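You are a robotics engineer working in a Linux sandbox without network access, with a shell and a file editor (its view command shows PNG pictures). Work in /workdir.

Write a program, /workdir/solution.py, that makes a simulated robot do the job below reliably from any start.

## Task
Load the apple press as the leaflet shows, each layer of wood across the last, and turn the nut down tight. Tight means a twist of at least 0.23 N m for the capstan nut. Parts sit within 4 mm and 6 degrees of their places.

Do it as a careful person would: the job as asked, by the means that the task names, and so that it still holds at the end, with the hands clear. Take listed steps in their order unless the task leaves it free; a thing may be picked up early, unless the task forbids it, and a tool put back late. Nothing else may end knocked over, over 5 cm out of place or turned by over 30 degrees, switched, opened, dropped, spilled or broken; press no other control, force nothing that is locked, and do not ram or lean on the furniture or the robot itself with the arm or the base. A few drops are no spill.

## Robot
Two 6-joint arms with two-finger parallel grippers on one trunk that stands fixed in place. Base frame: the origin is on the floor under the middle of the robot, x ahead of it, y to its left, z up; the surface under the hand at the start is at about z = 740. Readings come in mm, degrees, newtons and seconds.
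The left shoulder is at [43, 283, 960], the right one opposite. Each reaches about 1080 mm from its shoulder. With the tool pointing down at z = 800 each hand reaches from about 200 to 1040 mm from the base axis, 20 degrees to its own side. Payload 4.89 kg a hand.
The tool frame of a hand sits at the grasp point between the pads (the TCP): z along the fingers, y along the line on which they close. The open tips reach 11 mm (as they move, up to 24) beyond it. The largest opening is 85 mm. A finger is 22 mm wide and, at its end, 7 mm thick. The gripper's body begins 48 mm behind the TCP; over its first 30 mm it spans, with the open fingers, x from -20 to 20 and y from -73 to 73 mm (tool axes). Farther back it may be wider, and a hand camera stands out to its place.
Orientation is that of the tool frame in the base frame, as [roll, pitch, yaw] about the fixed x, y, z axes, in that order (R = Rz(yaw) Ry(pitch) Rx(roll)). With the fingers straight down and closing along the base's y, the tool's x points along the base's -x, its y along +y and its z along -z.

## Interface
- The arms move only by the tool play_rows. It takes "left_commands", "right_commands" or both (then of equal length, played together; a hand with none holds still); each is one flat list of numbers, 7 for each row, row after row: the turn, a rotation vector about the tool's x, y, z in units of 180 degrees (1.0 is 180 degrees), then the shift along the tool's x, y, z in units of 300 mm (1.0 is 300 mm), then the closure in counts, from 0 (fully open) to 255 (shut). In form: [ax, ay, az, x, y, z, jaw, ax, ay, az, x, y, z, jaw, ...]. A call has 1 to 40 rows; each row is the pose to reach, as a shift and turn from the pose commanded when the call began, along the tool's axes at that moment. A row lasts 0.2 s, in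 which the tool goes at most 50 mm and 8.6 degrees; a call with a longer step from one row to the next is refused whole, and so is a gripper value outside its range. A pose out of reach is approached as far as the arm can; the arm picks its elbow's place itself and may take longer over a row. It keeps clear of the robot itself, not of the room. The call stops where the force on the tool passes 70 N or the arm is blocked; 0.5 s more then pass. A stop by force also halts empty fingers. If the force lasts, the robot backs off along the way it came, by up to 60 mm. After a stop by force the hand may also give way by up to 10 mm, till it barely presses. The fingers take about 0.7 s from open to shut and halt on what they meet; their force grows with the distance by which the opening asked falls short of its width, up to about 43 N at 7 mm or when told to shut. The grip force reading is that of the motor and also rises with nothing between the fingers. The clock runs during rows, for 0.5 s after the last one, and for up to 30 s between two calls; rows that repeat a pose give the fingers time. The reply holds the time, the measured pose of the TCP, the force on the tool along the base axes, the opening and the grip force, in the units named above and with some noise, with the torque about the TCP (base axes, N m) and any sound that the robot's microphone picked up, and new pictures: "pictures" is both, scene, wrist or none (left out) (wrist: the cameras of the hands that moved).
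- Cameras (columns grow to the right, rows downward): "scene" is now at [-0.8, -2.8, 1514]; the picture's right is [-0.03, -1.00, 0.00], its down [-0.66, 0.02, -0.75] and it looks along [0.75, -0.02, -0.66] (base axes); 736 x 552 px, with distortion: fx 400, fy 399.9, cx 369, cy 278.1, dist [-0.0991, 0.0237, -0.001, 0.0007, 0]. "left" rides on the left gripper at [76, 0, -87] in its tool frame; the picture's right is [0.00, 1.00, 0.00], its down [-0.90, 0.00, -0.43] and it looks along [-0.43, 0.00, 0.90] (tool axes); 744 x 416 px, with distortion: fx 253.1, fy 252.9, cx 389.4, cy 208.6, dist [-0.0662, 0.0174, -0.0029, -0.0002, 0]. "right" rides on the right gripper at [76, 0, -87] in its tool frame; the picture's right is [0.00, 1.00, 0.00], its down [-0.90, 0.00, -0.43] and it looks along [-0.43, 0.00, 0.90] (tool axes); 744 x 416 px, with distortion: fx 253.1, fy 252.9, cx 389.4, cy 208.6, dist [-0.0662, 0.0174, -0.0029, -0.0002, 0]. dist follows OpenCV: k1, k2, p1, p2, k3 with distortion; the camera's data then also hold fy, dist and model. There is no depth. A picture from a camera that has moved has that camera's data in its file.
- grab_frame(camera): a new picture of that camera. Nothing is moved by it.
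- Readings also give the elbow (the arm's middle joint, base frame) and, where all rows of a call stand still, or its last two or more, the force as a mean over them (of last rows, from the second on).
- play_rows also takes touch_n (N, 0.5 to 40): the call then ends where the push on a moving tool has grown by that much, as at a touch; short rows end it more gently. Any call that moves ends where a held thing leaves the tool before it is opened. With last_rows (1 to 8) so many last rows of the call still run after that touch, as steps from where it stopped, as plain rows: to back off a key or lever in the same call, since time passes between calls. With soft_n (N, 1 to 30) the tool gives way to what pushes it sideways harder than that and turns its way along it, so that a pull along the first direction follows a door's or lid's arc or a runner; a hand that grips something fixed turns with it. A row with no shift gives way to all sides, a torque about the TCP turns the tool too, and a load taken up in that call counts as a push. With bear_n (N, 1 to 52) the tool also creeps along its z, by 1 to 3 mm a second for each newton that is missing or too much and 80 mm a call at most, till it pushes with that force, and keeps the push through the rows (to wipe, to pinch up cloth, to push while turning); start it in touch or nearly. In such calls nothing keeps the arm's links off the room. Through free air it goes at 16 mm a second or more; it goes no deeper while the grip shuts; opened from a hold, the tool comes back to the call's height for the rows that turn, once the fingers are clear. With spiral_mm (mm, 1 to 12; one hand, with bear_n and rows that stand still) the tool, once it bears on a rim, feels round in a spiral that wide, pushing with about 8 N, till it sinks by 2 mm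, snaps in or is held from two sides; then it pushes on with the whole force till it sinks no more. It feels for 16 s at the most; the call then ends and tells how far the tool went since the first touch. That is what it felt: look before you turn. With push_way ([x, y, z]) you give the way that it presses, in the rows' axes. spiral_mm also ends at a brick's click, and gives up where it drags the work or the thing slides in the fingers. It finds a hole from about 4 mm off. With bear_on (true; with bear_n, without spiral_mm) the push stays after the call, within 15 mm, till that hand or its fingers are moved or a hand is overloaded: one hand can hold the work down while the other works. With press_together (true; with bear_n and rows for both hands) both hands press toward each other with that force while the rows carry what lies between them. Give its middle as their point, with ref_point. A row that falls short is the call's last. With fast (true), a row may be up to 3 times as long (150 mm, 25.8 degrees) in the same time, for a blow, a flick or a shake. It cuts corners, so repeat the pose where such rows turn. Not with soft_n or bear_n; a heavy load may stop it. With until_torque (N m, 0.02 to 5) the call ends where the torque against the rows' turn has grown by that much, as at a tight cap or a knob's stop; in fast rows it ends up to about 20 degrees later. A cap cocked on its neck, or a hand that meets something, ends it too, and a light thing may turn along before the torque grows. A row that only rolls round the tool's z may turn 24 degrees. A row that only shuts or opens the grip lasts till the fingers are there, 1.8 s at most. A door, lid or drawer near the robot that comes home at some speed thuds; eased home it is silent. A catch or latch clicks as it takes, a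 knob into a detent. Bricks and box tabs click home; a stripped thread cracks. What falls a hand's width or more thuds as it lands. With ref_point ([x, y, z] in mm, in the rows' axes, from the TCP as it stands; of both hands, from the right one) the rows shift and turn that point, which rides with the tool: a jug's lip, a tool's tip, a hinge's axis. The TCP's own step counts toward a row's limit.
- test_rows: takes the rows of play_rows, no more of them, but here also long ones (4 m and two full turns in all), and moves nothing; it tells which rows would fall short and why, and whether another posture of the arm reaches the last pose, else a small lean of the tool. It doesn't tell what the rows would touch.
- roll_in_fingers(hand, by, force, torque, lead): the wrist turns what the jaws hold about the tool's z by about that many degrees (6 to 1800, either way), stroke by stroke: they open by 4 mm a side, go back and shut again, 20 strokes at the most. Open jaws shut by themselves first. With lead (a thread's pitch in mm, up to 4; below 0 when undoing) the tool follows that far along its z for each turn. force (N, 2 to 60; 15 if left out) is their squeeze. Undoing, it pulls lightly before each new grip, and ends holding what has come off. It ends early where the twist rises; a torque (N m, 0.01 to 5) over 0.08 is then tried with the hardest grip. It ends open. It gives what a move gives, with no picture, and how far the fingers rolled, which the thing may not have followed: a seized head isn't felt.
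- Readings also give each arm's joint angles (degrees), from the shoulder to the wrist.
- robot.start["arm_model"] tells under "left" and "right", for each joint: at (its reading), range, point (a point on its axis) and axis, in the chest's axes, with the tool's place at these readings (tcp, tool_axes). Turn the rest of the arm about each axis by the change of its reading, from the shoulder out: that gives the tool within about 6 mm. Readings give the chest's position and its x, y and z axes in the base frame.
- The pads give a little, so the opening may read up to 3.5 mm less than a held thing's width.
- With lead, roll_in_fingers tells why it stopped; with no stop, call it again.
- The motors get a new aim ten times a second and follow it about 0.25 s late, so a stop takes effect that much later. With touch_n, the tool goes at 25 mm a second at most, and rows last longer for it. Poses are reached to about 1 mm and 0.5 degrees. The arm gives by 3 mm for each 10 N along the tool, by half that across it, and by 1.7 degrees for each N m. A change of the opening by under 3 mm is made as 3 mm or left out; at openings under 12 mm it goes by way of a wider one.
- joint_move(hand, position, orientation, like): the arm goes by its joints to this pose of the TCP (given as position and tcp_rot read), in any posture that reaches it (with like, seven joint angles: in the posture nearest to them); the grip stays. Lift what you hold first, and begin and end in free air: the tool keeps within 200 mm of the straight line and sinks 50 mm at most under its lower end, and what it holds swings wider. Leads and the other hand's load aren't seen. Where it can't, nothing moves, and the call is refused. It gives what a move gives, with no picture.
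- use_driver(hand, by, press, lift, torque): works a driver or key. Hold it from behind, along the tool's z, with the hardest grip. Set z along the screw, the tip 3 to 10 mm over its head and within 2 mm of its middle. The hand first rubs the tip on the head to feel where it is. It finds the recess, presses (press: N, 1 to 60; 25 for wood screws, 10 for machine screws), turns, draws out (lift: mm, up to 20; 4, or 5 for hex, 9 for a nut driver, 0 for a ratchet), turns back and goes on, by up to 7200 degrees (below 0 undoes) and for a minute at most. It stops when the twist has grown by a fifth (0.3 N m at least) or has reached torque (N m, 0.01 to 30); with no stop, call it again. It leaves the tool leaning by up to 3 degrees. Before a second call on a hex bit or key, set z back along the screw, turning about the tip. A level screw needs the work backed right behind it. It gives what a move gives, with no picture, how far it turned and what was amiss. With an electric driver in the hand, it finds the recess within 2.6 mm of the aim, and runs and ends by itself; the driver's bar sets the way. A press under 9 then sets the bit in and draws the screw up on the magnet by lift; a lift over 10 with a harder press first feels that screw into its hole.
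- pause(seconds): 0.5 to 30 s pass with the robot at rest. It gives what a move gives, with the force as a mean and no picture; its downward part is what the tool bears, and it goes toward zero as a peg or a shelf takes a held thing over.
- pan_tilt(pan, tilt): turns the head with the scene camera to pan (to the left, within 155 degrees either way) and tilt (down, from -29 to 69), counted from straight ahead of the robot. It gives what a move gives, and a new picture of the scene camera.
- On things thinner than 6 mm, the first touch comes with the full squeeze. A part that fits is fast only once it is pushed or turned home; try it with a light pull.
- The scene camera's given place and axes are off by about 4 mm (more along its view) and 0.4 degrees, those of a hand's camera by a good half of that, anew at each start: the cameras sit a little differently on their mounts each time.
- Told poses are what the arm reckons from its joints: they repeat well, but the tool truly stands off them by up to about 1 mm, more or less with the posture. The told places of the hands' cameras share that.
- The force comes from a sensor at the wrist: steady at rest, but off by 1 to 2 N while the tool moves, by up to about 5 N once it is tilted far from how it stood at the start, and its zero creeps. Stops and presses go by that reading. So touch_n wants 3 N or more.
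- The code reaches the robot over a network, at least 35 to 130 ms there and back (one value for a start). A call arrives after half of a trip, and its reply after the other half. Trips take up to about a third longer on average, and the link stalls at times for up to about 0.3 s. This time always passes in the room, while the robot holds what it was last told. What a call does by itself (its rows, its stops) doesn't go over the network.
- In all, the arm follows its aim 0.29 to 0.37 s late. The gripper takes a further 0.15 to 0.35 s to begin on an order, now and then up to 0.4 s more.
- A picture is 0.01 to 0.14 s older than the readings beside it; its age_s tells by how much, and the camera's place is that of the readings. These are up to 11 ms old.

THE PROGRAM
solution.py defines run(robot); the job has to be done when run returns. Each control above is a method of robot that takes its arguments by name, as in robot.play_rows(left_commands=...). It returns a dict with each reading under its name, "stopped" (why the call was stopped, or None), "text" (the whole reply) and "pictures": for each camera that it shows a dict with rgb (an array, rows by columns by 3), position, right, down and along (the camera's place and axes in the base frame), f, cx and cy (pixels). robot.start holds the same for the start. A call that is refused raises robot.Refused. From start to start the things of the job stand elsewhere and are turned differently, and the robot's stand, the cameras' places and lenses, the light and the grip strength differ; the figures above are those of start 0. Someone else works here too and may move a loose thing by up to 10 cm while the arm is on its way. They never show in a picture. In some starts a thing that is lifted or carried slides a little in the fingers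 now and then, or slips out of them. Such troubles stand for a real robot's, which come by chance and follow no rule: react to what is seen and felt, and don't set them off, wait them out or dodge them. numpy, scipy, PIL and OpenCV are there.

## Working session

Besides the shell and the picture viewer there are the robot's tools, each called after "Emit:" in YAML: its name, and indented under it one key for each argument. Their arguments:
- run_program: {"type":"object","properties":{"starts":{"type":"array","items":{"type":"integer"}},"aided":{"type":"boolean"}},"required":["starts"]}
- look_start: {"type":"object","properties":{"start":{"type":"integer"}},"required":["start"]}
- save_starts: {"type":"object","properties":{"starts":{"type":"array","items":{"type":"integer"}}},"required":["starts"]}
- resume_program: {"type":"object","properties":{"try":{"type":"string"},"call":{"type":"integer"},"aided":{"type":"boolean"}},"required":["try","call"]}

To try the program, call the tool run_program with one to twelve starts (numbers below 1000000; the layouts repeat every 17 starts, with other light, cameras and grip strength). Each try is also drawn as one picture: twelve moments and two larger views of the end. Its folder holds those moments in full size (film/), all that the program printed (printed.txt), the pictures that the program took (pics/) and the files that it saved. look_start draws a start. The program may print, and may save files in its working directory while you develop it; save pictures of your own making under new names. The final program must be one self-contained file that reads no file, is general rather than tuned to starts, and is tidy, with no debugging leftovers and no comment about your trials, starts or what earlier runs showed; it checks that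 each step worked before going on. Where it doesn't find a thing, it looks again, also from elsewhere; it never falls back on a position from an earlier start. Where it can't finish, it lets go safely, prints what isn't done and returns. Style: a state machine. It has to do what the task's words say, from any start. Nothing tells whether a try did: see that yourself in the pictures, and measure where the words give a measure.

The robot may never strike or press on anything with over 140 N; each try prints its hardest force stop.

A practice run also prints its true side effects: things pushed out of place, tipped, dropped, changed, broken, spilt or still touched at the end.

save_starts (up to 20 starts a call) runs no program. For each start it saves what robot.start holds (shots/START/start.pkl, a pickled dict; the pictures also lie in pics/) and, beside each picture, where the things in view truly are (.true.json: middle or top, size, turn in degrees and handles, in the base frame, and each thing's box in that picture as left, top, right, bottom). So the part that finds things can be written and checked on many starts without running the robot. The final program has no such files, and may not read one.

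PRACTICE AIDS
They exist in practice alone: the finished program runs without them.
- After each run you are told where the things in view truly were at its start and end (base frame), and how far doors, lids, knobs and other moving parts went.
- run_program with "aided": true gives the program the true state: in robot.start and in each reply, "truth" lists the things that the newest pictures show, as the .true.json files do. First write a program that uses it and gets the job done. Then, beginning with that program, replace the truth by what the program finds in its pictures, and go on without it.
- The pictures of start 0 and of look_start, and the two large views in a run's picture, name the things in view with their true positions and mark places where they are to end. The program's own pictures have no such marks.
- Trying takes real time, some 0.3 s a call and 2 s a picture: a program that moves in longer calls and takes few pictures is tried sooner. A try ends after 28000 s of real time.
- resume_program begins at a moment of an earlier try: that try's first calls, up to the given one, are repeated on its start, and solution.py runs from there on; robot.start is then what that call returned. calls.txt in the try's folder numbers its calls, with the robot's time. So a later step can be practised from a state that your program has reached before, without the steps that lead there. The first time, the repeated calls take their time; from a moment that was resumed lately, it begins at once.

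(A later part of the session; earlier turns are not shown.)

```bash
cd /workdir; python3 - <<'E'
import json,pickle
import numpy as np, cv2
for s in range(10,17):
    st=pickle.load(open(f'shots/{s}/start.pkl','rb'))
    P=st['pictures']
    print('==',s,'L',st['left_position'],'R',st['right_position'],'head',st['head pan, tilt'] if 'head pan, tilt' in st else None,'scene f',P['scene']['f'])
    seen={}
    for c in ['scene','left','right']:
        d=json.load(open(f'shots/{s}/pics/000_{c}.true.json'))
        for t in d['things']:
            seen[(t['name'],tuple(t.get('centre',[])))]=t
    for k,t in sorted(seen.items()):
        if 'size' not in t: print(t); continue
        print('   ',t['name'].ljust(18),t['centre'],'yaw',t['yaw'],'tilt',t['tilt'],t['foot_top_z'],{a:b for a,b in t.items() if a not in('name','centre','size','yaw','tilt','foot_top_z','box')} or '')
ims=[pickle.load(open(f'shots/{s}/start.pkl','rb'))['pictures']['scene']['rgb'] for s in range(17)]
import os; os.makedirs('w',exist_ok=True)
for k in range(3):
    g=ims[k*6:k*6+6]
    while len(g)<6: g.append(np.zeros_like(g[0]))
    m=np.vstack([np.hstack(g[0:2]),np.hstack(g[2:4]),np.hstack(g[4:6])])
    cv2.imwrite(f'w/sheet{k}.png',m[...,::-1])
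E
```

```text
== 10 L [651.1, 283.8, 1018.2] R [711.1, -361.5, 1014.0] head [0.5, 38.4] scene f 423.1
    apple press leaflet [470.0, 415.0, 873.0] yaw 90.0 tilt 0 [740.0, 1005.0] 
    apple press pan    [740.0, 30.0, 840.0] yaw 90.0 tilt 0 [740.0, 940.0] 
    block board        [770.0, 320.0, 749.0] yaw 90.0 tilt 0 [740.0, 758.0] 
    cage board         [770.0, -260.0, 745.0] yaw 90.0 tilt 0 [740.0, 750.0] 
    capstan nut        [882.0, 297.0, 765.0] yaw 48.0 tilt 0 [750.0, 780.0] 
    cross beam         [794.0, 278.0, 760.0] yaw -91.0 tilt 0 [750.0, 770.0] 
    half-moon board    [643.0, -163.0, 763.0] yaw -40.0 tilt 0 [750.0, 776.0] 
    half-moon board    [929.0, -363.0, 761.0] yaw 179.0 tilt 8 [740.0, 783.0] 
    iron washer        [829.0, 443.0, 753.0] yaw 166.0 tilt 0 [750.0, 757.0] 
    pomace bag         [695.0, 390.0, 766.0] yaw 90.0 tilt 0 [750.0, 783.0] 
    pomace bag         [847.0, -188.0, 766.0] yaw 90.0 tilt 0 [750.0, 783.0] 
    press block        [635.0, 282.0, 761.0] yaw -96.0 tilt 0 [750.0, 772.0] 
    press block        [714.0, 199.0, 761.0] yaw -87.0 tilt 0 [750.0, 772.0] 
    slatted cage       [648.0, -377.0, 790.0] yaw -33.0 tilt 5 [738.0, 841.0] 
{'name': 'small red t-shirt', 'centre': [489.0, 21.0, 772.0], 'corners': [[439.0, 135.0, 752.0], [379.0, 40.0, 746.0], [562.0, -76.0, 744.0], [593.0, 19.0, 751.0]], 'top_z': 848.0, 'own_corners': [[574.0, 35.0, 742.0], [497.0, 17.0, 741.0], [441.0, 119.0, 741.0], [546.0, -53.0, 741.0]], 'lies_open': 0.21, 'neck': [399.0, 48.0, 742.0], 'box': [626, -21, 795, 56]}
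== 11 L [538.5, 251.3, 1075.8] R [629.3, -291.1, 1047.8] head [-6.5, 46.6] scene f 333.2
    apple press leaflet [956.0, -459.0, 873.0] yaw -91.0 tilt 0 [740.0, 1005.0] 
    apple press pan    [651.0, -75.0, 840.0] yaw 85.0 tilt 0 [740.0, 940.0] 
    block board        [683.0, -360.0, 749.0] yaw -93.0 tilt 0 [740.0, 758.0] 
    cage board         [680.0, 210.0, 745.0] yaw -90.0 tilt 0 [740.0, 750.0] 
    capstan nut        [583.0, -346.0, 765.0] yaw 122.0 tilt 0 [750.0, 780.0] 
    cross beam         [661.0, -289.0, 760.0] yaw -93.0 tilt 0 [750.0, 770.0] 
    half-moon board    [567.0, 295.0, 763.0] yaw -81.0 tilt 0 [750.0, 776.0] 
    half-moon board    [814.0, 98.0, 763.0] yaw -175.0 tilt 0 [750.0, 776.0] 
    iron washer        [588.0, -475.0, 753.0] yaw 109.0 tilt 0 [750.0, 757.0] 
    pomace bag         [603.0, 138.0, 766.0] yaw -90.0 tilt 0 [750.0, 783.0] 
    pomace bag         [745.0, -469.0, 766.0] yaw 63.0 tilt 0 [750.0, 783.0] 
    press block        [765.0, -314.0, 761.0] yaw -93.0 tilt 0 [750.0, 772.0] 
    press block        [767.0, -254.0, 761.0] yaw -93.0 tilt 0 [750.0, 772.0] 
    slatted cage       [766.0, 316.0, 792.0] yaw -83.0 tilt 3 [744.0, 841.0] 
== 12 L [535.6, 165.1, 1114.8] R [601.4, -274.1, 1113.2] head [-7.9, 42.4] scene f 351.3
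    apple press pan    [791.0, -64.0, 840.0] yaw -92.0 tilt 0 [740.0, 940.0] 
    block board        [783.0, -370.0, 749.0] yaw -90.0 tilt 0 [740.0, 758.0] 
    cage board         [780.0, 210.0, 745.0] yaw -90.0 tilt 0 [740.0, 750.0] 
    capstan nut        [680.0, -251.0, 765.0] yaw 124.0 tilt 0 [750.0, 780.0] 
    cross beam         [758.0, -300.0, 760.0] yaw -90.0 tilt 0 [750.0, 770.0] 
    half-moon board    [688.0, 282.0, 763.0] yaw -90.0 tilt 0 [750.0, 776.0] 
    half-moon board    [856.0, 119.0, 763.0] yaw 180.0 tilt 0 [750.0, 776.0] 
    iron washer        [716.0, -483.0, 753.0] yaw -30.0 tilt 0 [750.0, 757.0] 
    pomace bag         [703.0, 138.0, 766.0] yaw -90.0 tilt 0 [750.0, 783.0] 
    pomace bag         [858.0, -440.0, 766.0] yaw -90.0 tilt 0 [750.0, 783.0] 
    press block        [844.0, -348.0, 761.0] yaw 89.0 tilt 0 [750.0, 772.0] 
    press block        [880.0, -252.0, 761.0] yaw 127.0 tilt 0 [750.0, 772.0] 
    slatted cage       [948.0, 263.0, 790.0] yaw -77.0 tilt 6 [738.0, 842.0] 
== 13 L [686.4, 323.5, 1044.0] R [631.6, -183.1, 1077.9] head [-0.2, 39.4] scene f 382.6
    apple press pan    [834.0, -29.0, 840.0] yaw -95.0 tilt 0 [740.0, 940.0] 
    block board        [830.0, -320.0, 749.0] yaw -90.0 tilt 0 [740.0, 758.0] 
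    cage board         [830.0, 260.0, 745.0] yaw -90.0 tilt 0 [740.0, 750.0] 
    capstan nut        [730.0, -250.0, 765.0] yaw -90.0 tilt 0 [750.0, 780.0] 
    cross beam         [805.0, -250.0, 760.0] yaw -90.0 tilt 0 [750.0, 770.0] 
    half-moon board    [738.0, 332.0, 763.0] yaw -90.0 tilt 0 [750.0, 776.0] 
    half-moon board    [981.0, 180.0, 762.0] yaw -138.0 tilt 13 [734.0, 790.0] 
    iron washer        [766.0, -394.0, 761.0] yaw 162.0 tilt 0 [758.0, 765.0] 
    pomace bag         [753.0, 188.0, 766.0] yaw -90.0 tilt 0 [750.0, 783.0] 
    pomace bag         [887.0, -433.0, 766.0] yaw -8.0 tilt 0 [750.0, 783.0] 
    press block        [899.0, -198.0, 761.0] yaw -81.0 tilt 0 [750.0, 772.0] 
    press block        [964.0, -282.0, 761.0] yaw -150.0 tilt 0 [750.0, 772.0] 
    slatted cage       [937.0, 375.0, 790.0] yaw -9.0 tilt 6 [737.0, 843.0] 
== 14 L [557.5, 302.2, 1110.1] R [536.8, -161.3, 1071.7] head [-0.3, 36.0] scene f 381.5
    apple press pan    [770.0, 27.0, 840.0] yaw -84.0 tilt 0 [740.0, 940.0] 
    block board        [725.0, -264.0, 749.0] yaw -90.0 tilt 0 [740.0, 758.0] 
    cage board         [730.0, 308.0, 745.0] yaw -91.0 tilt 0 [740.0, 750.0] 
    capstan nut        [615.0, -165.0, 765.0] yaw -161.0 tilt 0 [750.0, 780.0] 
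    cross beam         [700.0, -194.0, 760.0] yaw -90.0 tilt 0 [750.0, 770.0] 
    half-moon board    [581.0, 389.0, 762.0] yaw -58.0 tilt 9 [740.0, 784.0] 
    half-moon board    [805.0, 216.0, 763.0] yaw 179.0 tilt 0 [750.0, 776.0] 
    iron washer        [673.0, -326.0, 759.0] yaw 96.0 tilt 17 [750.0, 769.0] 
    pomace bag         [652.0, 237.0, 766.0] yaw -91.0 tilt 0 [750.0, 783.0] 
    pomace bag         [800.0, -334.0, 766.0] yaw -90.0 tilt 0 [750.0, 783.0] 
    press block        [762.0, -193.0, 761.0] yaw -164.0 tilt 0 [750.0, 772.0] 
    press block        [861.0, -145.0, 761.0] yaw -64.0 tilt 0 [750.0, 772.0] 
    slatted cage       [807.0, 403.0, 792.0] yaw -93.0 tilt 0 [750.0, 835.0] 
== 15 L [609.8, 243.2, 1103.5] R [517.9, -214.1, 1047.8] head [-7.6, 32.8] scene f 388.2
    apple press pan    [837.0, -22.0, 840.0] yaw -86.0 tilt 0 [740.0, 940.0] 
    cage board         [830.0, 260.0, 745.0] yaw -90.0 tilt 0 [740.0, 750.0] 
    capstan nut        [667.0, -380.0, 755.0] yaw 131.0 tilt 0 [740.0, 770.0] 
    cross beam         [801.0, -219.0, 760.0] yaw 55.0 tilt 0 [750.0, 770.0] 
    half-moon board    [738.0, 332.0, 763.0] yaw -90.0 tilt 0 [750.0, 776.0] 
    half-moon board    [933.0, 172.0, 763.0] yaw -11.0 tilt 0 [750.0, 776.0] 
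    iron washer        [763.0, -378.0, 761.0] yaw 167.0 tilt 0 [758.0, 765.0] 
    pomace bag         [753.0, 188.0, 766.0] yaw -90.0 tilt 0 [750.0, 783.0] 
    pomace bag         [894.0, -433.0, 766.0] yaw -75.0 tilt 0 [750.0, 783.0] 
    press block        [906.0, -314.0, 761.0] yaw 95.0 tilt 0 [750.0, 772.0] 
    press block        [938.0, -228.0, 761.0] yaw -95.0 tilt 0 [750.0, 772.0] 
    slatted cage       [984.0, 359.0, 789.0] yaw -49.0 tilt 5 [738.0, 840.0] 
== 16 L [580.9, 180.0, 1040.7] R [606.7, -223.3, 1087.7] head [-2.2, 42.2] scene f 376.6
    apple press pan    [809.0, -79.0, 840.0] yaw -95.0 tilt 0 [740.0, 940.0] 
    block board        [780.0, -370.0, 749.0] yaw -90.0 tilt 0 [740.0, 758.0] 
    cage board         [780.0, 210.0, 745.0] yaw -90.0 tilt 0 [740.0, 750.0] 
    capstan nut        [680.0, -300.0, 765.0] yaw -90.0 tilt 0 [750.0, 780.0] 
    cross beam         [947.0, -281.0, 755.0] yaw 85.0 tilt 18 [740.0, 769.0] 
    half-moon board    [674.0, 306.0, 763.0] yaw -36.0 tilt 0 [750.0, 776.0] 
    half-moon board    [901.0, 103.0, 763.0] yaw 170.0 tilt 0 [750.0, 776.0] 
    iron washer        [718.0, -406.0, 758.0] yaw 74.0 tilt 12 [749.0, 767.0] 
    pomace bag         [703.0, 138.0, 766.0] yaw -90.0 tilt 0 [750.0, 783.0] 
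    pomace bag         [855.0, -440.0, 766.0] yaw -90.0 tilt 0 [750.0, 783.0] 
    press block        [801.0, -238.0, 761.0] yaw -78.0 tilt 0 [750.0, 772.0] 
    press block        [831.0, -323.0, 761.0] yaw 66.0 tilt 0 [750.0, 772.0] 
    slatted cage       [939.0, 302.0, 789.0] yaw 166.0 tilt 5 [737.0, 841.0] 
```

View /workdir/w/sheet1.png

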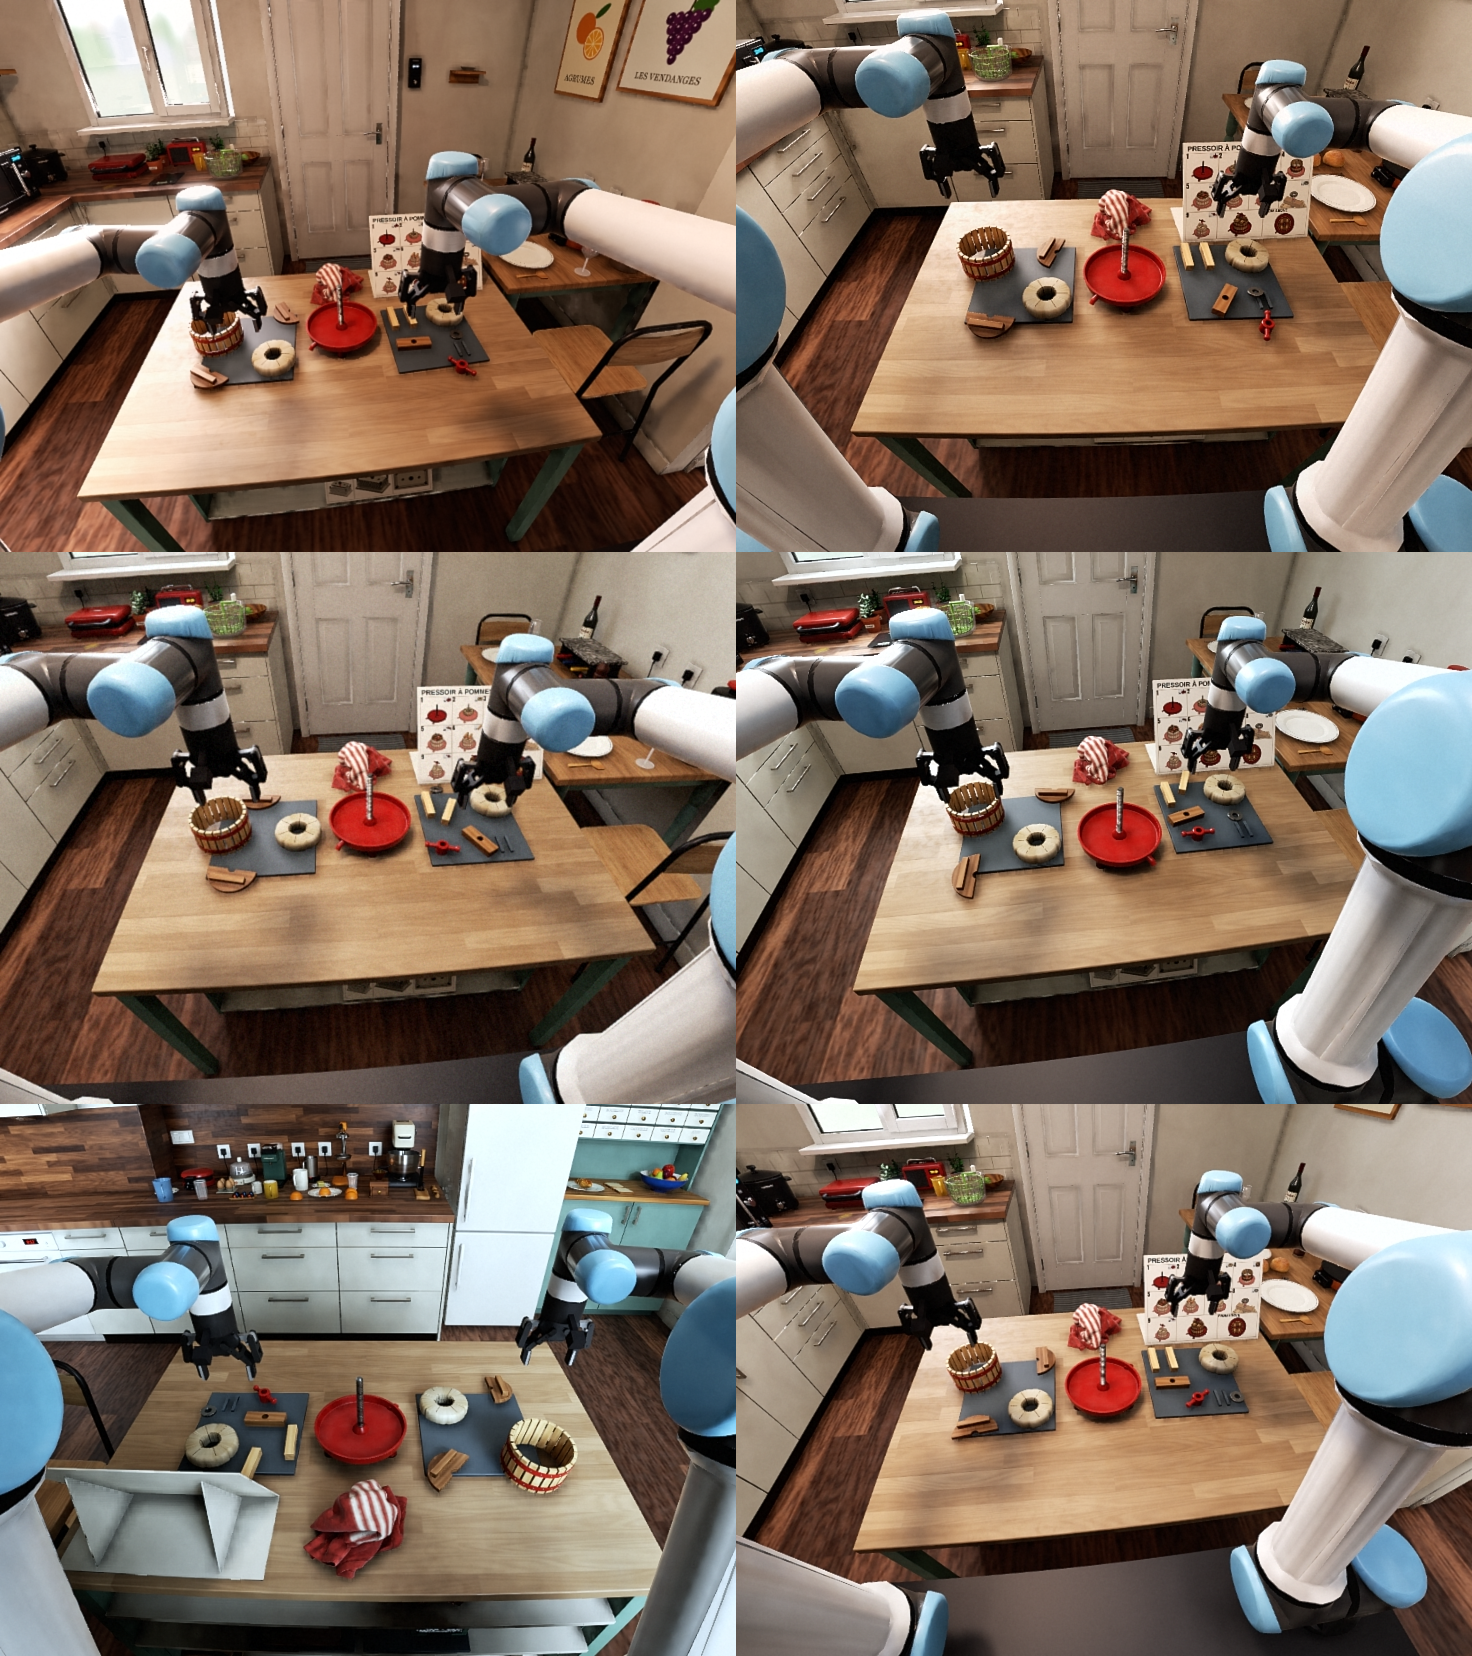

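View /workdir/w/sheet2.png

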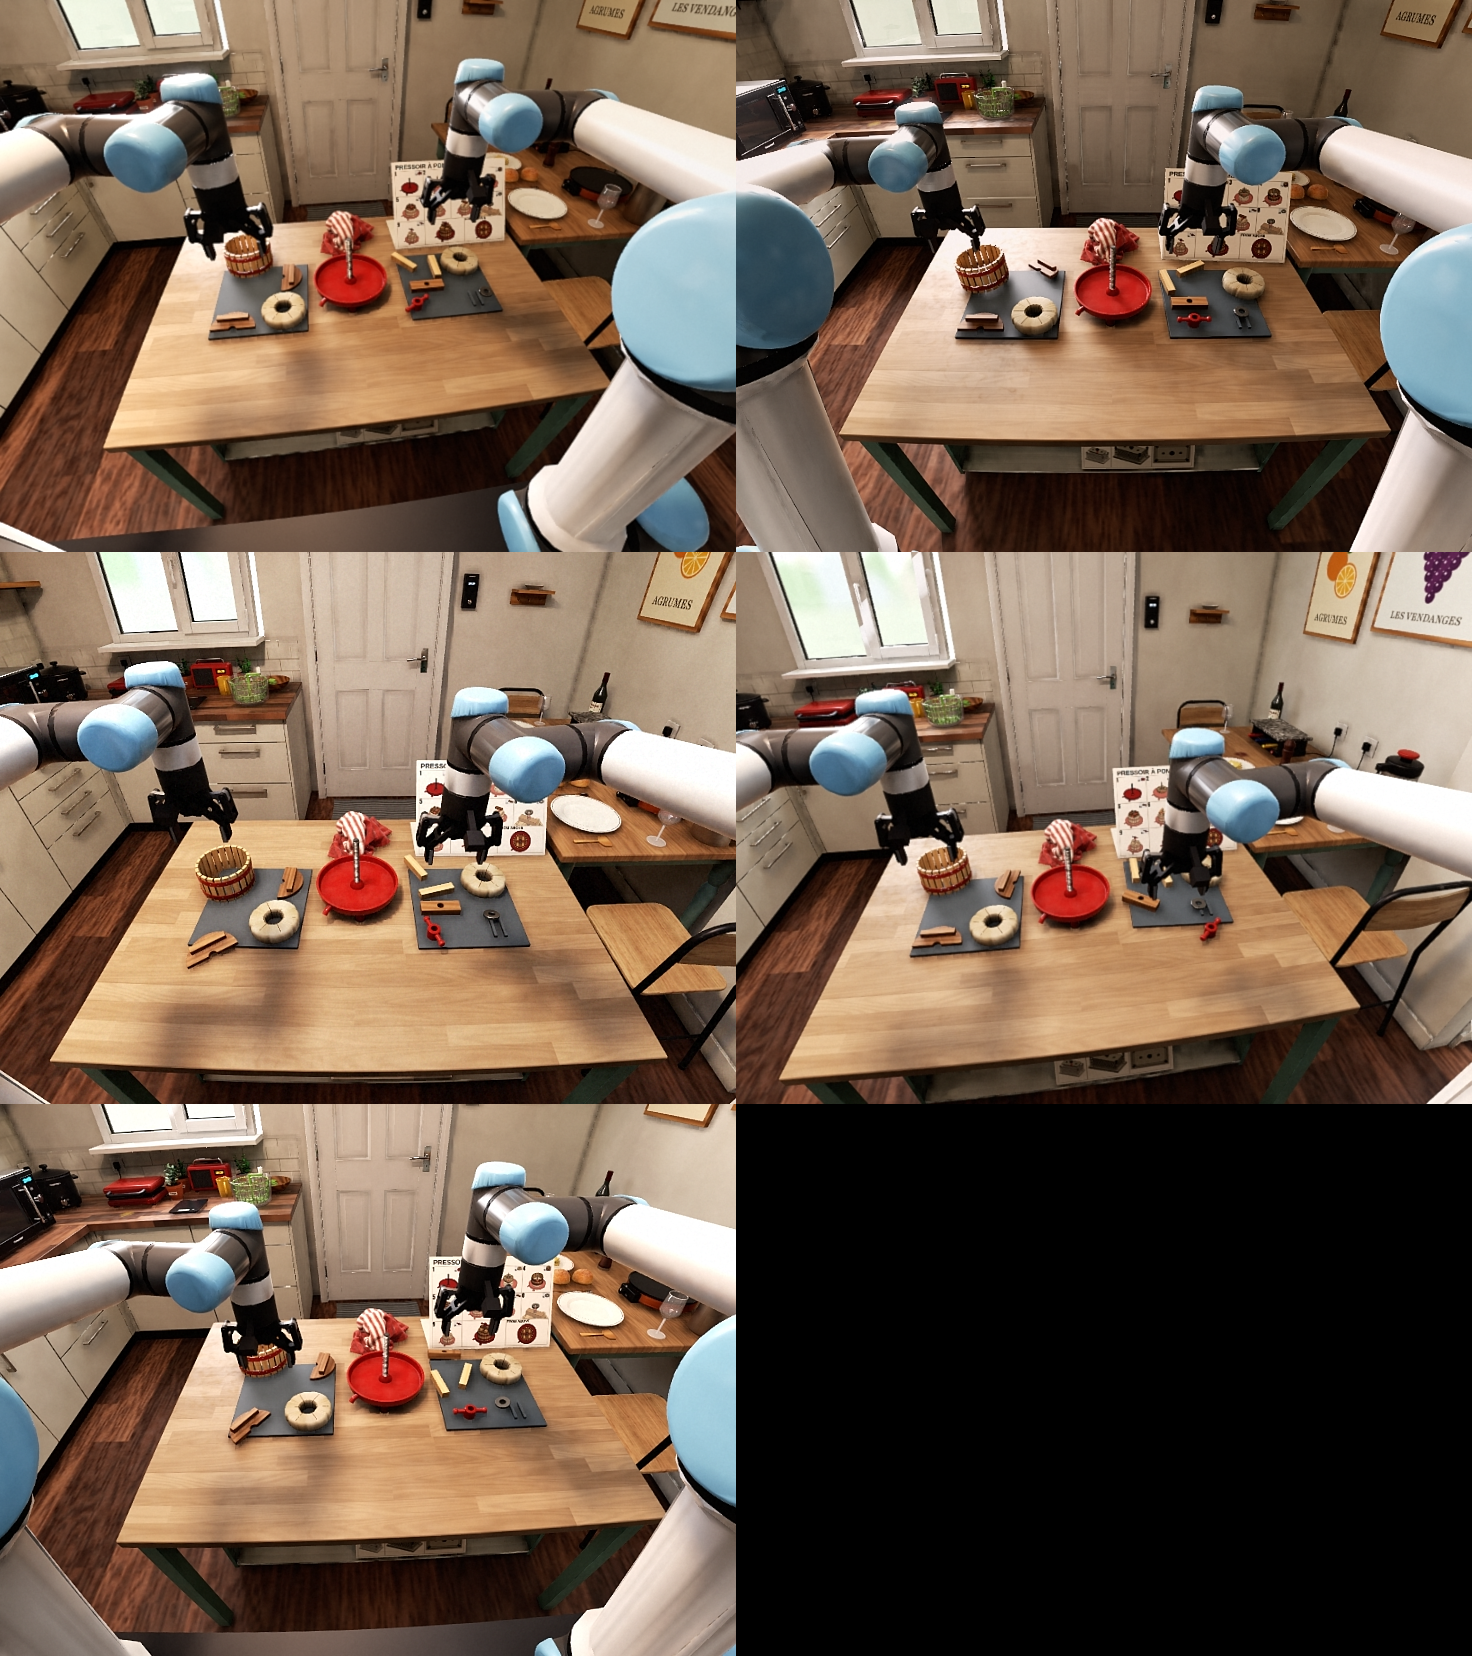

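```bash
mkdir -p /workdir/dev; cd /workdir; cat > dev/base0.py <<'E'
import numpy as np, cv2, pickle, math
from scipy.spatial.transform import Rotation as Rot

def rpy(r): return Rot.from_euler('xyz', r, degrees=True).as_matrix()
def rz(a): return Rot.from_euler('z', a, degrees=True).as_matrix()
def ry(a): return Rot.from_euler('y', a, degrees=True).as_matrix()
def rx(a): return Rot.from_euler('x', a, degrees=True).as_matrix()
DOWN = np.diag([-1., 1., -1.])
def down(yaw=0, pitch=0): return rz(yaw) @ ry(-pitch) @ DOWN

class Arm:
    def __init__(s, robot, side):
        s.r, s.side = robot, side
        st = robot.start
        s.p = np.array(st[side + '_position'], float); s.R = rpy(st[side + '_tcp_rot'])
        s.jaw = 0; s.last = st
    def rows(s, poses, jaw=None):
        out = []
        for p, R in poses:
            out += list(Rot.from_matrix(s.R.T @ R).as_rotvec() / math.pi) + list(s.R.T @ (p - s.p) / 300) + [s.jaw if jaw is None else jaw]
        return [float(v) for v in out]
    def move(s, p=None, R=None, step=40, dstep=8, jaw=None, hold=1, **kw):
        p = s.p if p is None else np.array(p, float); R = s.R if R is None else R
        if jaw is not None: s.jaw = jaw
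        rv = Rot.from_matrix(s.R.T @ R).as_rotvec()
        n = max(1, math.ceil(max(np.linalg.norm(p - s.p) / step, np.degrees(np.linalg.norm(rv)) / dstep)))
        poses = [(s.p + (p - s.p) * k / n, s.R @ Rot.from_rotvec(rv * k / n).as_matrix()) for k in range(1, n + 1)]
        poses += [poses[-1]] * hold
        pics = kw.pop('pictures', 'none')
        while poses:
            ch, poses = poses[:40], poses[40:]
            r = s.r.play_rows(**{s.side + '_commands': s.rows(ch)}, pictures=pics if not poses else 'none', **kw)
            s.last = r
            mp, mR = np.array(r[s.side + '_position']), rpy(r[s.side + '_tcp_rot'])
            if r['stopped']:
                s.p, s.R = mp, mR
                break
            s.p, s.R = ch[-1]
        print(s.side, 'to', np.round(p, 1), 'at', mp, r[s.side + '_tcp_rot'], 'F', r[s.side + '_wrist_force'], 'T', r[s.side + '_torque'], 'w', r[s.side + '_grip_width'], r[s.side+'_gripper_force'], 'stop', r['stopped'], 't', r['t'])
        return r
E
cat dev/base0.py > solution.py; cat >> solution.py <<'E'

def run(robot):
    R = Arm(robot, 'right'); L = Arm(robot, 'left')
    keep = []
    def snap(a):
        r = robot.grab_frame(camera=a.side if a else 'scene'); keep.append(r['pictures']); 
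    r = R.move([660, -410, 1050], down(0, 55), pictures='wrist'); print(r['text'])
    for y in (-410, -310, -510):
      for z in (1010, 930):
        R.move([760, y, z], down(0, 60), pictures='wrist')
    R.move([660, -410, 1050], down(0, 55))
    R.move([500, -600, 1050], down(0, 0))
    r = robot.pan_tilt(pan=-24, tilt=35); print(r['text'])
E
```

```text
(no output)
```

Emit:
run_program:
  starts: [4]

```text
start 4: the program ran to its end; ended at 18 s after 10 calls; force stops 0; side effects: none; picture: runs/003_start4/film.png
truly, at the start (base frame, mm): apple press pan middle [602.0, -36.0, 840.0], turned -82.0 degrees; slatted cage middle [738.0, 366.0, 791.0], turned -79.0 degrees; pomace bag middle [553.0, 188.0, 766.0], turned -90.0 degrees; pomace bag middle [705.0, -390.0, 766.0], turned -90.0 degrees; half-moon board middle [538.0, 332.0, 763.0], turned -90.0 degrees; press block middle [794.0, -194.0, 751.0], turned -1.0 degrees; half-moon board middle [743.0, 161.0, 763.0], turned -12.0 degrees; press block middle [710.0, -270.0, 761.0], turned -90.0 degrees; cross beam middle [605.0, -250.0, 760.0], turned -90.0 degrees; iron washer middle [522.0, -448.0, 753.0], turned -48.0 degrees; capstan nut middle [516.0, -309.0, 765.0], turned 47.0 degrees; block board middle [630.0, -320.0, 749.0], turned -90.0 degrees; cage board middle [630.0, 260.0, 745.0], turned -90.0 degrees; apple press leaflet middle [930.0, -410.0, 873.0], turned -90.0 degrees
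truly, at the end (base frame, mm): apple press pan middle [602.0, -36.0, 840.0], turned -82.0 degrees; slatted cage middle [738.0, 366.0, 791.0], turned -79.0 degrees; pomace bag middle [553.0, 188.0, 766.0], turned -90.0 degrees; pomace bag middle [705.0, -390.0, 766.0], turned -90.0 degrees; half-moon board middle [538.0, 332.0, 763.0], turned -90.0 degrees; press block middle [794.0, -194.0, 751.0], turned -1.0 degrees; half-moon board middle [743.0, 161.0, 763.0], turned -12.0 degrees; press block middle [710.0, -270.0, 761.0], turned -90.0 degrees; cross beam middle [605.0, -250.0, 760.0], turned -90.0 degrees; iron washer middle [522.0, -448.0, 753.0], turned -48.0 degrees; capstan nut middle [516.0, -309.0, 765.0], turned 47.0 degrees; cage board middle [630.0, 260.0, 745.0], turned -90.0 degrees; block board middle [630.0, -320.0, 749.0], turned -90.0 degrees
t_gripper_force: 0.1
left_joint angles: [-5.8, 12.0, 0.0, 80.0, 92.0, 90.0, -5.8]
left_elbow: [149.1, 422.1, 1376.0]
right_position: [660.3, -409.5, 1050.2]
right_tcp_rot: [179.7, 55.1, -179.9]
right_wrist_force: [3.4, 0.6, -2.9]
right_torque: [-0.07, -0.06, -0.09]
right_grip_width: 85.3
right_gripper_force: 0.1
right_joint angles: [-18.2, 5.4, 0.0, 129.1, 188.1, 74.8, -10.7]
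right_elbow: [100.0, -426.0, 1383.1]
right joints allow a turn about the tool's z of: [180.0, -160.0]
chest position: [0.0, 0.1, 960.0]
chest axes: [[1.0, 0.0, 0.0], [0.0, 1.0, 0.0], [0.0, 0.0, 1.0]]
head pan, tilt: [0.0, 48.2]
right to [ 760. -410. 1010.] at [ 760.6 -409.8 1010.3] [179.8, 59.9, -180.0] F [2.9, 0.1, -2.5] T [-0.04, -0.13, -0.05] w 85.3 0.1 stop None t 3.9
right to [ 760. -410.  930.] at [ 760.1 -409.9  929.9] [179.8, 59.9, -180.0] F [2.8, 0.3, -3.4] T [-0.05, -0.23, -0.04] w 85.3 0.0 stop None t 5.3
right to [ 760. -310. 1010.] at [ 760.2 -309.4 1009.9] [179.8, 59.9, -180.0] F [3.0, -0.3, -3.3] T [-0.02, -0.2, -0.01] w 85.3 0.2 stop None t 7.1
right to [ 760. -310.  930.] at [ 760.6 -309.6  930.3] [179.8, 59.9, -180.0] F [2.2, 0.0, -2.7] T [-0.01, -0.18, 0.01] w 85.3 0.0 stop None t 8.4
right to [ 760. -510. 1010.] at [ 760.3 -510.3 1010.4] [179.8, 59.9, -180.0] F [2.5, 0.6, -3.1] T [-0.06, -0.21, -0.09] w 85.3 0.0 stop None t 10.6
right to [ 760. -510.  930.] at [ 760.5 -509.7  929.3] [179.8, 59.9, -180.0] F [3.6, 0.0, -3.3] T [-0.02, -0.16, -0.01] w 85.3 0.1 stop None t 12.0
right to [ 660. -410. 1050.] at [ 659.9 -409.5 1049.6] [179.8, 55.1, 179.9] F [2.8, 0.2, -3.0] T [-0.03, -0.14, -0.04] w 85.3 0.0 stop None t 14.0
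right to [ 500. -600. 1050.] at [ 499.9 -599.8 1050.7] [-179.9, 0.1, -179.9] F [0.1, 1.0, -0.6] T [-0.13, 0.03, -0.01] w 85.3 0.1 stop None t 16.4
t: 17.8
left_position: [650.4, 344.9, 1119.6]
left_tcp_rot: [180.0, 0.0, -180.0]
left_wrist_force: [0.2, -0.9, -0.6]
left_torque: [0.12, 0.03, 0.0]
left_grip_width: 85.3
left_gripper_force: 0.1
left_joint angles: [-5.8, 12.0, 0.0, 80.0, 92.0, 90.0, -5.8]
left_elbow: [149.1, 422.1, 1376.0]
right_position: [500.2, -599.7, 1050.5]
right_tcp_rot: [-179.9, 0.1, -179.9]
right_wrist_force: [0.5, 1.2, -0.4]
right_torque: [-0.17, 0.07, -0.02]
right_grip_width: 85.3
right_gripper_force: 0.0
right_joint angles: [-38.6, -3.4, 0.0, 107.0, 103.7, 90.1, -38.6]
right_elbow: [45.0, -399.0, 1384.0]
chest position: [0.0, 0.1, 960.0]
chest axes: [[1.0, 0.0, 0.0], [0.0, 1.0, 0.0], [0.0, 0.0, 1.0]]
head pan, tilt: [-24.1, 35.0]
```

```bash
cd /workdir; ls -R runs/003_start4 | head -60; cat runs/003_start4/calls.txt | cut -c1-200
```

```text
runs/003_start4:
calls.txt
film
film.png
pics
printed.txt
solution.py

runs/003_start4/film:
00_0s.png
01_0s.png
02_5s.png
03_5s.png
04_11s.png
05_11s.png
06_16s.png
07_16s.png
08_18s.png
09_18s.png
10_18s.png
11_18s.png

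runs/003_start4/pics:
000_left.json
000_left.png
000_right.json
000_right.png
000_scene.json
000_scene.png
001_right.json
001_right.png
002_right.json
002_right.png
003_right.json
003_right.png
005_right.json
005_right.png
006_right.json
006_right.png
007_right.json
007_right.png
009_right.json
009_right.png
013_scene.json
013_scene.png
1 2.3 s play_rows
2 3.9 s play_rows
3 5.3 s play_rows
4 7.1 s play_rows
5 8.4 s play_rows
6 10.6 s play_rows
7 12.0 s play_rows
8 14.0 s play_rows
9 16.4 s play_rows
10 17.8 s pan_tilt
```

```bash
cd /workdir; cat > dev/mont.py <<'E'
import sys, cv2, numpy as np
def mont(files, out, cols=2, scale=1.0, rot=False, crop=None):
    ims=[]
    for f in files:
        im=cv2.imread(f) if isinstance(f,str) else f
        if crop: im=im[crop[1]:crop[3],crop[0]:crop[2]]
        if rot: im=im[::-1,::-1]
        im=cv2.resize(im,None,fx=scale,fy=scale,interpolation=cv2.INTER_CUBIC if scale>1 else cv2.INTER_AREA)
        if isinstance(f,str): cv2.putText(im,f.split('/')[-1],(4,14),0,0.45,(0,255,255),1)
        ims.append(im)
    h=max(i.shape[0] for i in ims); w=max(i.shape[1] for i in ims)
    rows=(len(ims)+cols-1)//cols
    M=np.zeros((rows*h,cols*w,3),np.uint8)
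    for k,i in enumerate(ims): M[k//cols*h:k//cols*h+i.shape[0],k%cols*w:k%cols*w+i.shape[1]]=i
    cv2.imwrite(out,M)
if __name__=='__main__':
    import argparse
    a=argparse.ArgumentParser(); a.add_argument('out'); a.add_argument('files',nargs='+'); a.add_argument('-c',type=int,default=2); a.add_argument('-s',type=float,default=1); a.add_argument('-r',action='store_true'); a.add_argument('--crop')
    a=a.parse_args(); mont(a.files,a.out,a.c,a.s,a.r,[int(v) for v in a.crop.split(',')] if a.crop else None)
E
python3 dev/mont.py w/a.png runs/003_start4/pics/00[2367]_right.png -c 2 -r
```

```text
(no output)
```

View /workdir/w/a.png

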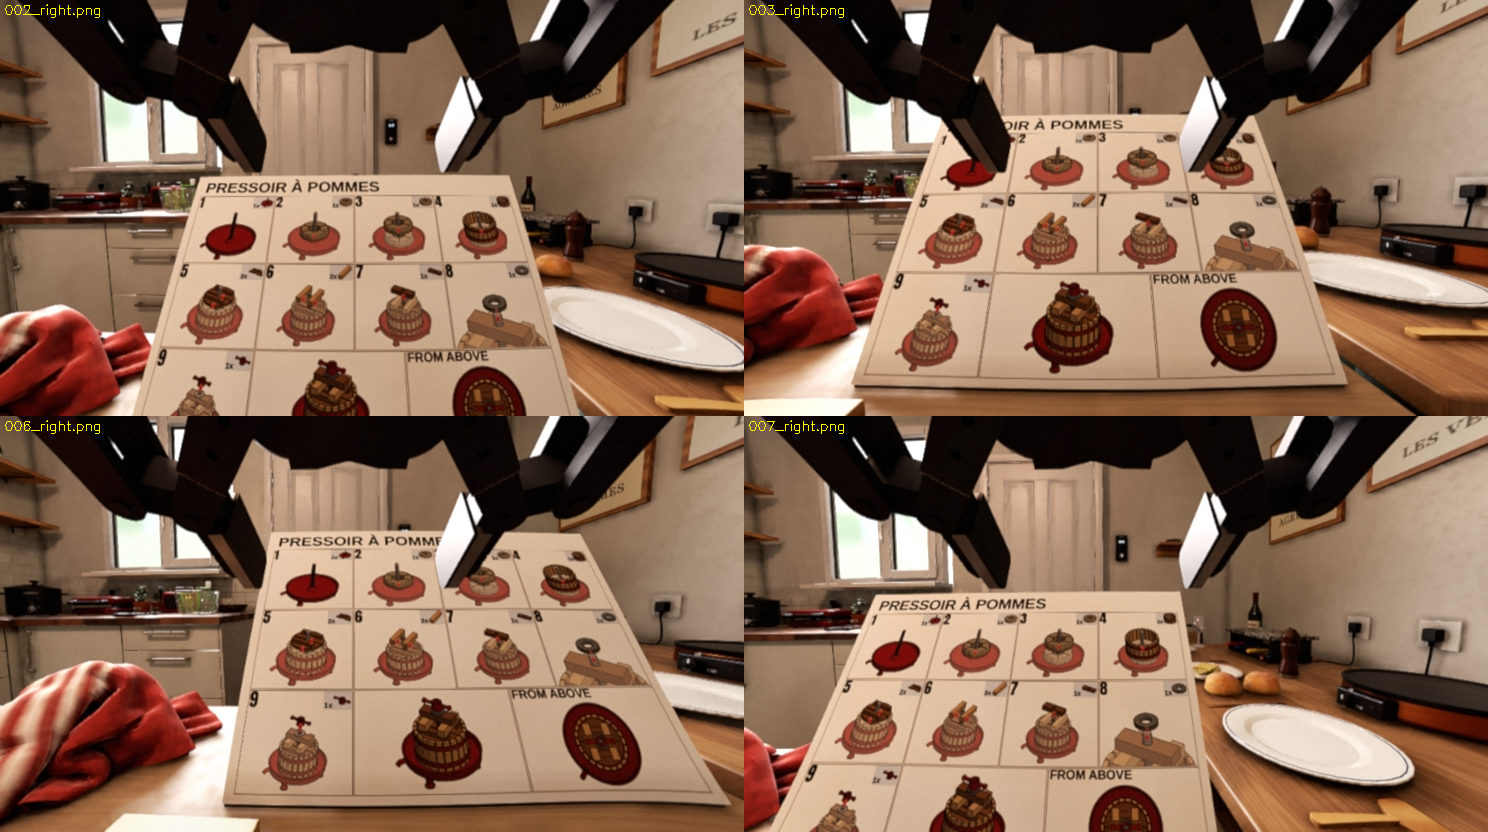

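```bash
cd /workdir; cat > dev/cam.py <<'E'
import json, numpy as np, cv2
class Cam:
    def __init__(s,d,rgb=None):
        s.pos=np.array(d['position'],float); R=np.array([d['right'],d['down'],d['along']],float)
        u,_,vt=np.linalg.svd(R); s.R=u@vt
        s.K=np.array([[d['f'],0,d['cx']],[0,d.get('fy',d['f']),d['cy']],[0,0,1.]]); s.dist=np.array(d.get('dist',[0]*5),float)
        s.rgb=rgb if rgb is not None else d.get('rgb')
    def proj(s,P):
        P=np.asarray(P,float); c=(P-s.pos)@s.R.T
        x,y=c[...,0]/c[...,2],c[...,1]/c[...,2]; r2=np.minimum(x*x+y*y,9)
        k1,k2,p1,p2,k3=s.dist; g=1+k1*r2+k2*r2*r2+k3*r2**3
        return np.stack([s.K[0,0]*(x*g+2*p1*x*y+p2*(r2+2*x*x))+s.K[0,2], s.K[1,1]*(y*g+p1*(r2+2*y*y)+2*p2*x*y)+s.K[1,2]],-1)
    def ray(s,uv):
        uv=np.asarray(uv,float).reshape(-1,1,2)
        n=cv2.undistortPointsIter(uv,s.K,s.dist,None,None,(3,30,1e-9)).reshape(-1,2)
        d=np.c_[n,np.ones(len(n))]@s.R
        return d/np.linalg.norm(d,axis=1,keepdims=True)
    def plane(s,uv,z):
        d=s.ray(uv); return s.pos+d*((z-s.pos[2])/d[:,2])[:,None]
def load(stem):
    stem=stem.replace('.png','')
    return Cam(json.load(open(stem+'.json')),cv2.imread(stem+'.png')[...,::-1].copy())
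def tri(cams,uvs):
    A=np.zeros((3,3));b=np.zeros(3)
    for c,uv in zip(cams,uvs):
        d=c.ray(uv)[0];M=np.eye(3)-np.outer(d,d);A+=M;b+=M@c.pos
    return np.linalg.solve(A,b)
E
python3 - <<'E'
import sys; sys.path.insert(0,'dev')
from cam import *
a=load('runs/003_start4/pics/003_right');b=load('runs/003_start4/pics/006_right')
f=lambda x,y:(743-x,415-y)
for n,p,q in [('BL',(853-744,384),(224,805-416)),('BR',(1347-744,384),(730,805-416)),('TR',(1254-744,115),(581,532-416))]:
    print(n,tri([a,b],[f(*p),f(*q)]))
E
```

```text
BL [ 835.97133101 -200.65625996  742.98141272]
BR [ 835.65503546 -618.11527714  743.61651451]
TR [ 982.49834336 -617.45986359 1004.75692025]
```

```bash
cd /workdir; cat dev/base0.py > solution.py; cat >> solution.py <<'E'

def run(robot):
    R = Arm(robot, 'right'); L = Arm(robot, 'left')
    Rt = down(0, 35.3); n = np.array([-0.872, 0, 0.488])
    def tcp(y, z, d=142):
        P = np.array([836 + (z - 743) * 0.559, y, z]); c = P + d * n
        return c - Rt @ np.array([76, 0, -87])
    R.move(tcp(-410, 950, 250), Rt)
    for z, ys in ((965, (-300, -520)), (885, (-520, -300)), (800, (-280, -410, -540))):
        for y in ys:
            R.move(tcp(y, z), Rt, hold=2, pictures='wrist')
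    R.move(tcp(-410, 950, 300), Rt)
E
```

```text
(no output)
```

Emit:
run_program:
  starts: [4]

```text
start 4: the program ran to its end; ended at 19 s after 9 calls; force stops 0; side effects: none; picture: runs/004_start4/film.png
truly, at the start (base frame, mm): apple press pan middle [602.0, -36.0, 840.0], turned -82.0 degrees; slatted cage middle [738.0, 366.0, 791.0], turned -79.0 degrees; pomace bag middle [553.0, 188.0, 766.0], turned -90.0 degrees; pomace bag middle [705.0, -390.0, 766.0], turned -90.0 degrees; half-moon board middle [538.0, 332.0, 763.0], turned -90.0 degrees; press block middle [794.0, -194.0, 751.0], turned -1.0 degrees; half-moon board middle [743.0, 161.0, 763.0], turned -12.0 degrees; press block middle [710.0, -270.0, 761.0], turned -90.0 degrees; cross beam middle [605.0, -250.0, 760.0], turned -90.0 degrees; iron washer middle [522.0, -448.0, 753.0], turned -48.0 degrees; capstan nut middle [516.0, -309.0, 765.0], turned 47.0 degrees; block board middle [630.0, -320.0, 749.0], turned -90.0 degrees; cage board middle [630.0, 260.0, 745.0], turned -90.0 degrees; apple press leaflet middle [930.0, -410.0, 873.0], turned -90.0 degrees
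truly, at the end (base frame, mm): apple press pan middle [602.0, -36.0, 840.0], turned -82.0 degrees; slatted cage middle [738.0, 366.0, 791.0], turned -79.0 degrees; pomace bag middle [553.0, 188.0, 766.0], turned -90.0 degrees; pomace bag middle [705.0, -390.0, 766.0], turned -90.0 degrees; half-moon board middle [538.0, 332.0, 763.0], turned -90.0 degrees; press block middle [794.0, -194.0, 751.0], turned -1.0 degrees; half-moon board middle [743.0, 161.0, 763.0], turned -12.0 degrees; press block middle [710.0, -270.0, 761.0], turned -90.0 degrees; cross beam middle [605.0, -250.0, 760.0], turned -90.0 degrees; iron washer middle [522.0, -448.0, 753.0], turned -48.0 degrees; capstan nut middle [516.0, -309.0, 765.0], turned 47.0 degrees; apple press leaflet middle [930.0, -410.0, 873.0], turned -90.0 degrees; block board middle [630.0, -320.0, 749.0], turned -90.0 degrees; cage board middle [630.0, 260.0, 745.0], turned -90.0 degrees
right to [ 846.  -410.  1044.9] at [ 846.3 -409.3 1044.7] [-179.7, 35.3, -179.7] F [2.1, 0.7, -1.4] T [-0.1, 0.13, -0.07] w 85.3 0.1 stop None t 2.3
right to [ 948.6 -300.  1007.2] at [ 948.5 -299.2 1007. ] [-179.7, 35.3, -179.7] F [1.6, 0.3, -1.8] T [-0.06, 0.04, -0.04] w 85.3 0.0 stop None t 4.3
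right to [ 948.6 -520.  1007.2] at [ 948.3 -519.5 1007.4] [179.9, 35.4, -180.0] F [2.4, 0.4, -1.5] T [-0.07, 0.15, -0.05] w 85.3 0.2 stop None t 6.7
right to [ 903.9 -520.   927.2] at [ 904.3 -519.7  927.2] [179.9, 35.4, -180.0] F [1.8, 0.3, -1.6] T [-0.05, 0.08, -0.03] w 85.3 0.1 stop None t 8.5
right to [ 903.9 -300.   927.2] at [ 903.5 -299.1  927.4] [179.9, 35.4, -180.0] F [1.4, 0.1, -1.4] T [-0.03, 0.03, -0.01] w 85.3 0.0 stop None t 10.9
right to [ 856.3 -280.   842.2] at [ 856.3 -279.6  842.9] [179.9, 35.4, -180.0] F [1.8, 0.0, -1.8] T [-0.02, 0.05, 0.0] w 85.3 0.0 stop None t 12.6
right to [ 856.3 -410.   842.2] at [ 856.2 -410.   842.2] [179.9, 35.4, -180.0] F [1.5, -0.5, -1.9] T [0.05, 0.03, 0.03] w 85.3 0.1 stop None t 14.6
right to [ 856.3 -540.   842.2] at [ 856.7 -540.4  842.7] [179.9, 35.4, -180.0] F [1.6, 0.7, -2.3] T [-0.1, -0.01, -0.08] w 85.3 0.0 stop None t 16.6
right to [ 802.4 -410.  1069.3] at [ 802.3 -409.6 1069.3] [179.9, 35.4, -180.0] F [1.2, -0.3, -1.7] T [0.03, 0.0, 0.01] w 85.3 0.0 stop None t 19.0
```

```bash
cd /workdir; python3 - <<'E'
import sys,glob; sys.path.insert(0,'dev')
from cam import *
fs=sorted(glob.glob('runs/004_start4/pics/*_right.png'))[1:]
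S=3.6
u,v=np.meshgrid(np.arange(0,425,1/S),np.arange(0,305,1/S))
up=np.array([0.488,0,0.873])
P=np.array([836,-198,743])+(302-v)[...,None]*up+u[...,None]*np.array([0,-1,0])
best=np.full(u.shape,1e9);out=np.zeros(u.shape+(3,),np.uint8)
for f in fs:
    c=load(f);uv=c.proj(P).astype(np.float32)
    im=cv2.remap(c.rgb,uv[...,0],uv[...,1],cv2.INTER_LANCZOS4)
    cost=np.abs(uv[...,0]-389)*0.5+np.abs(uv[...,1]-135)
    cost[(uv[...,1]>238)|(uv[...,1]<0)|(uv[...,0]<0)|(uv[...,0]>743)]+=1000
    m=cost<best;best[m]=cost[m];out[m]=im[m]
out=(255*(out/255.)**0.7).astype(np.uint8)
cv2.imwrite('w/leaflet.png',out[...,::-1])
E
```

```text
(no output)
```

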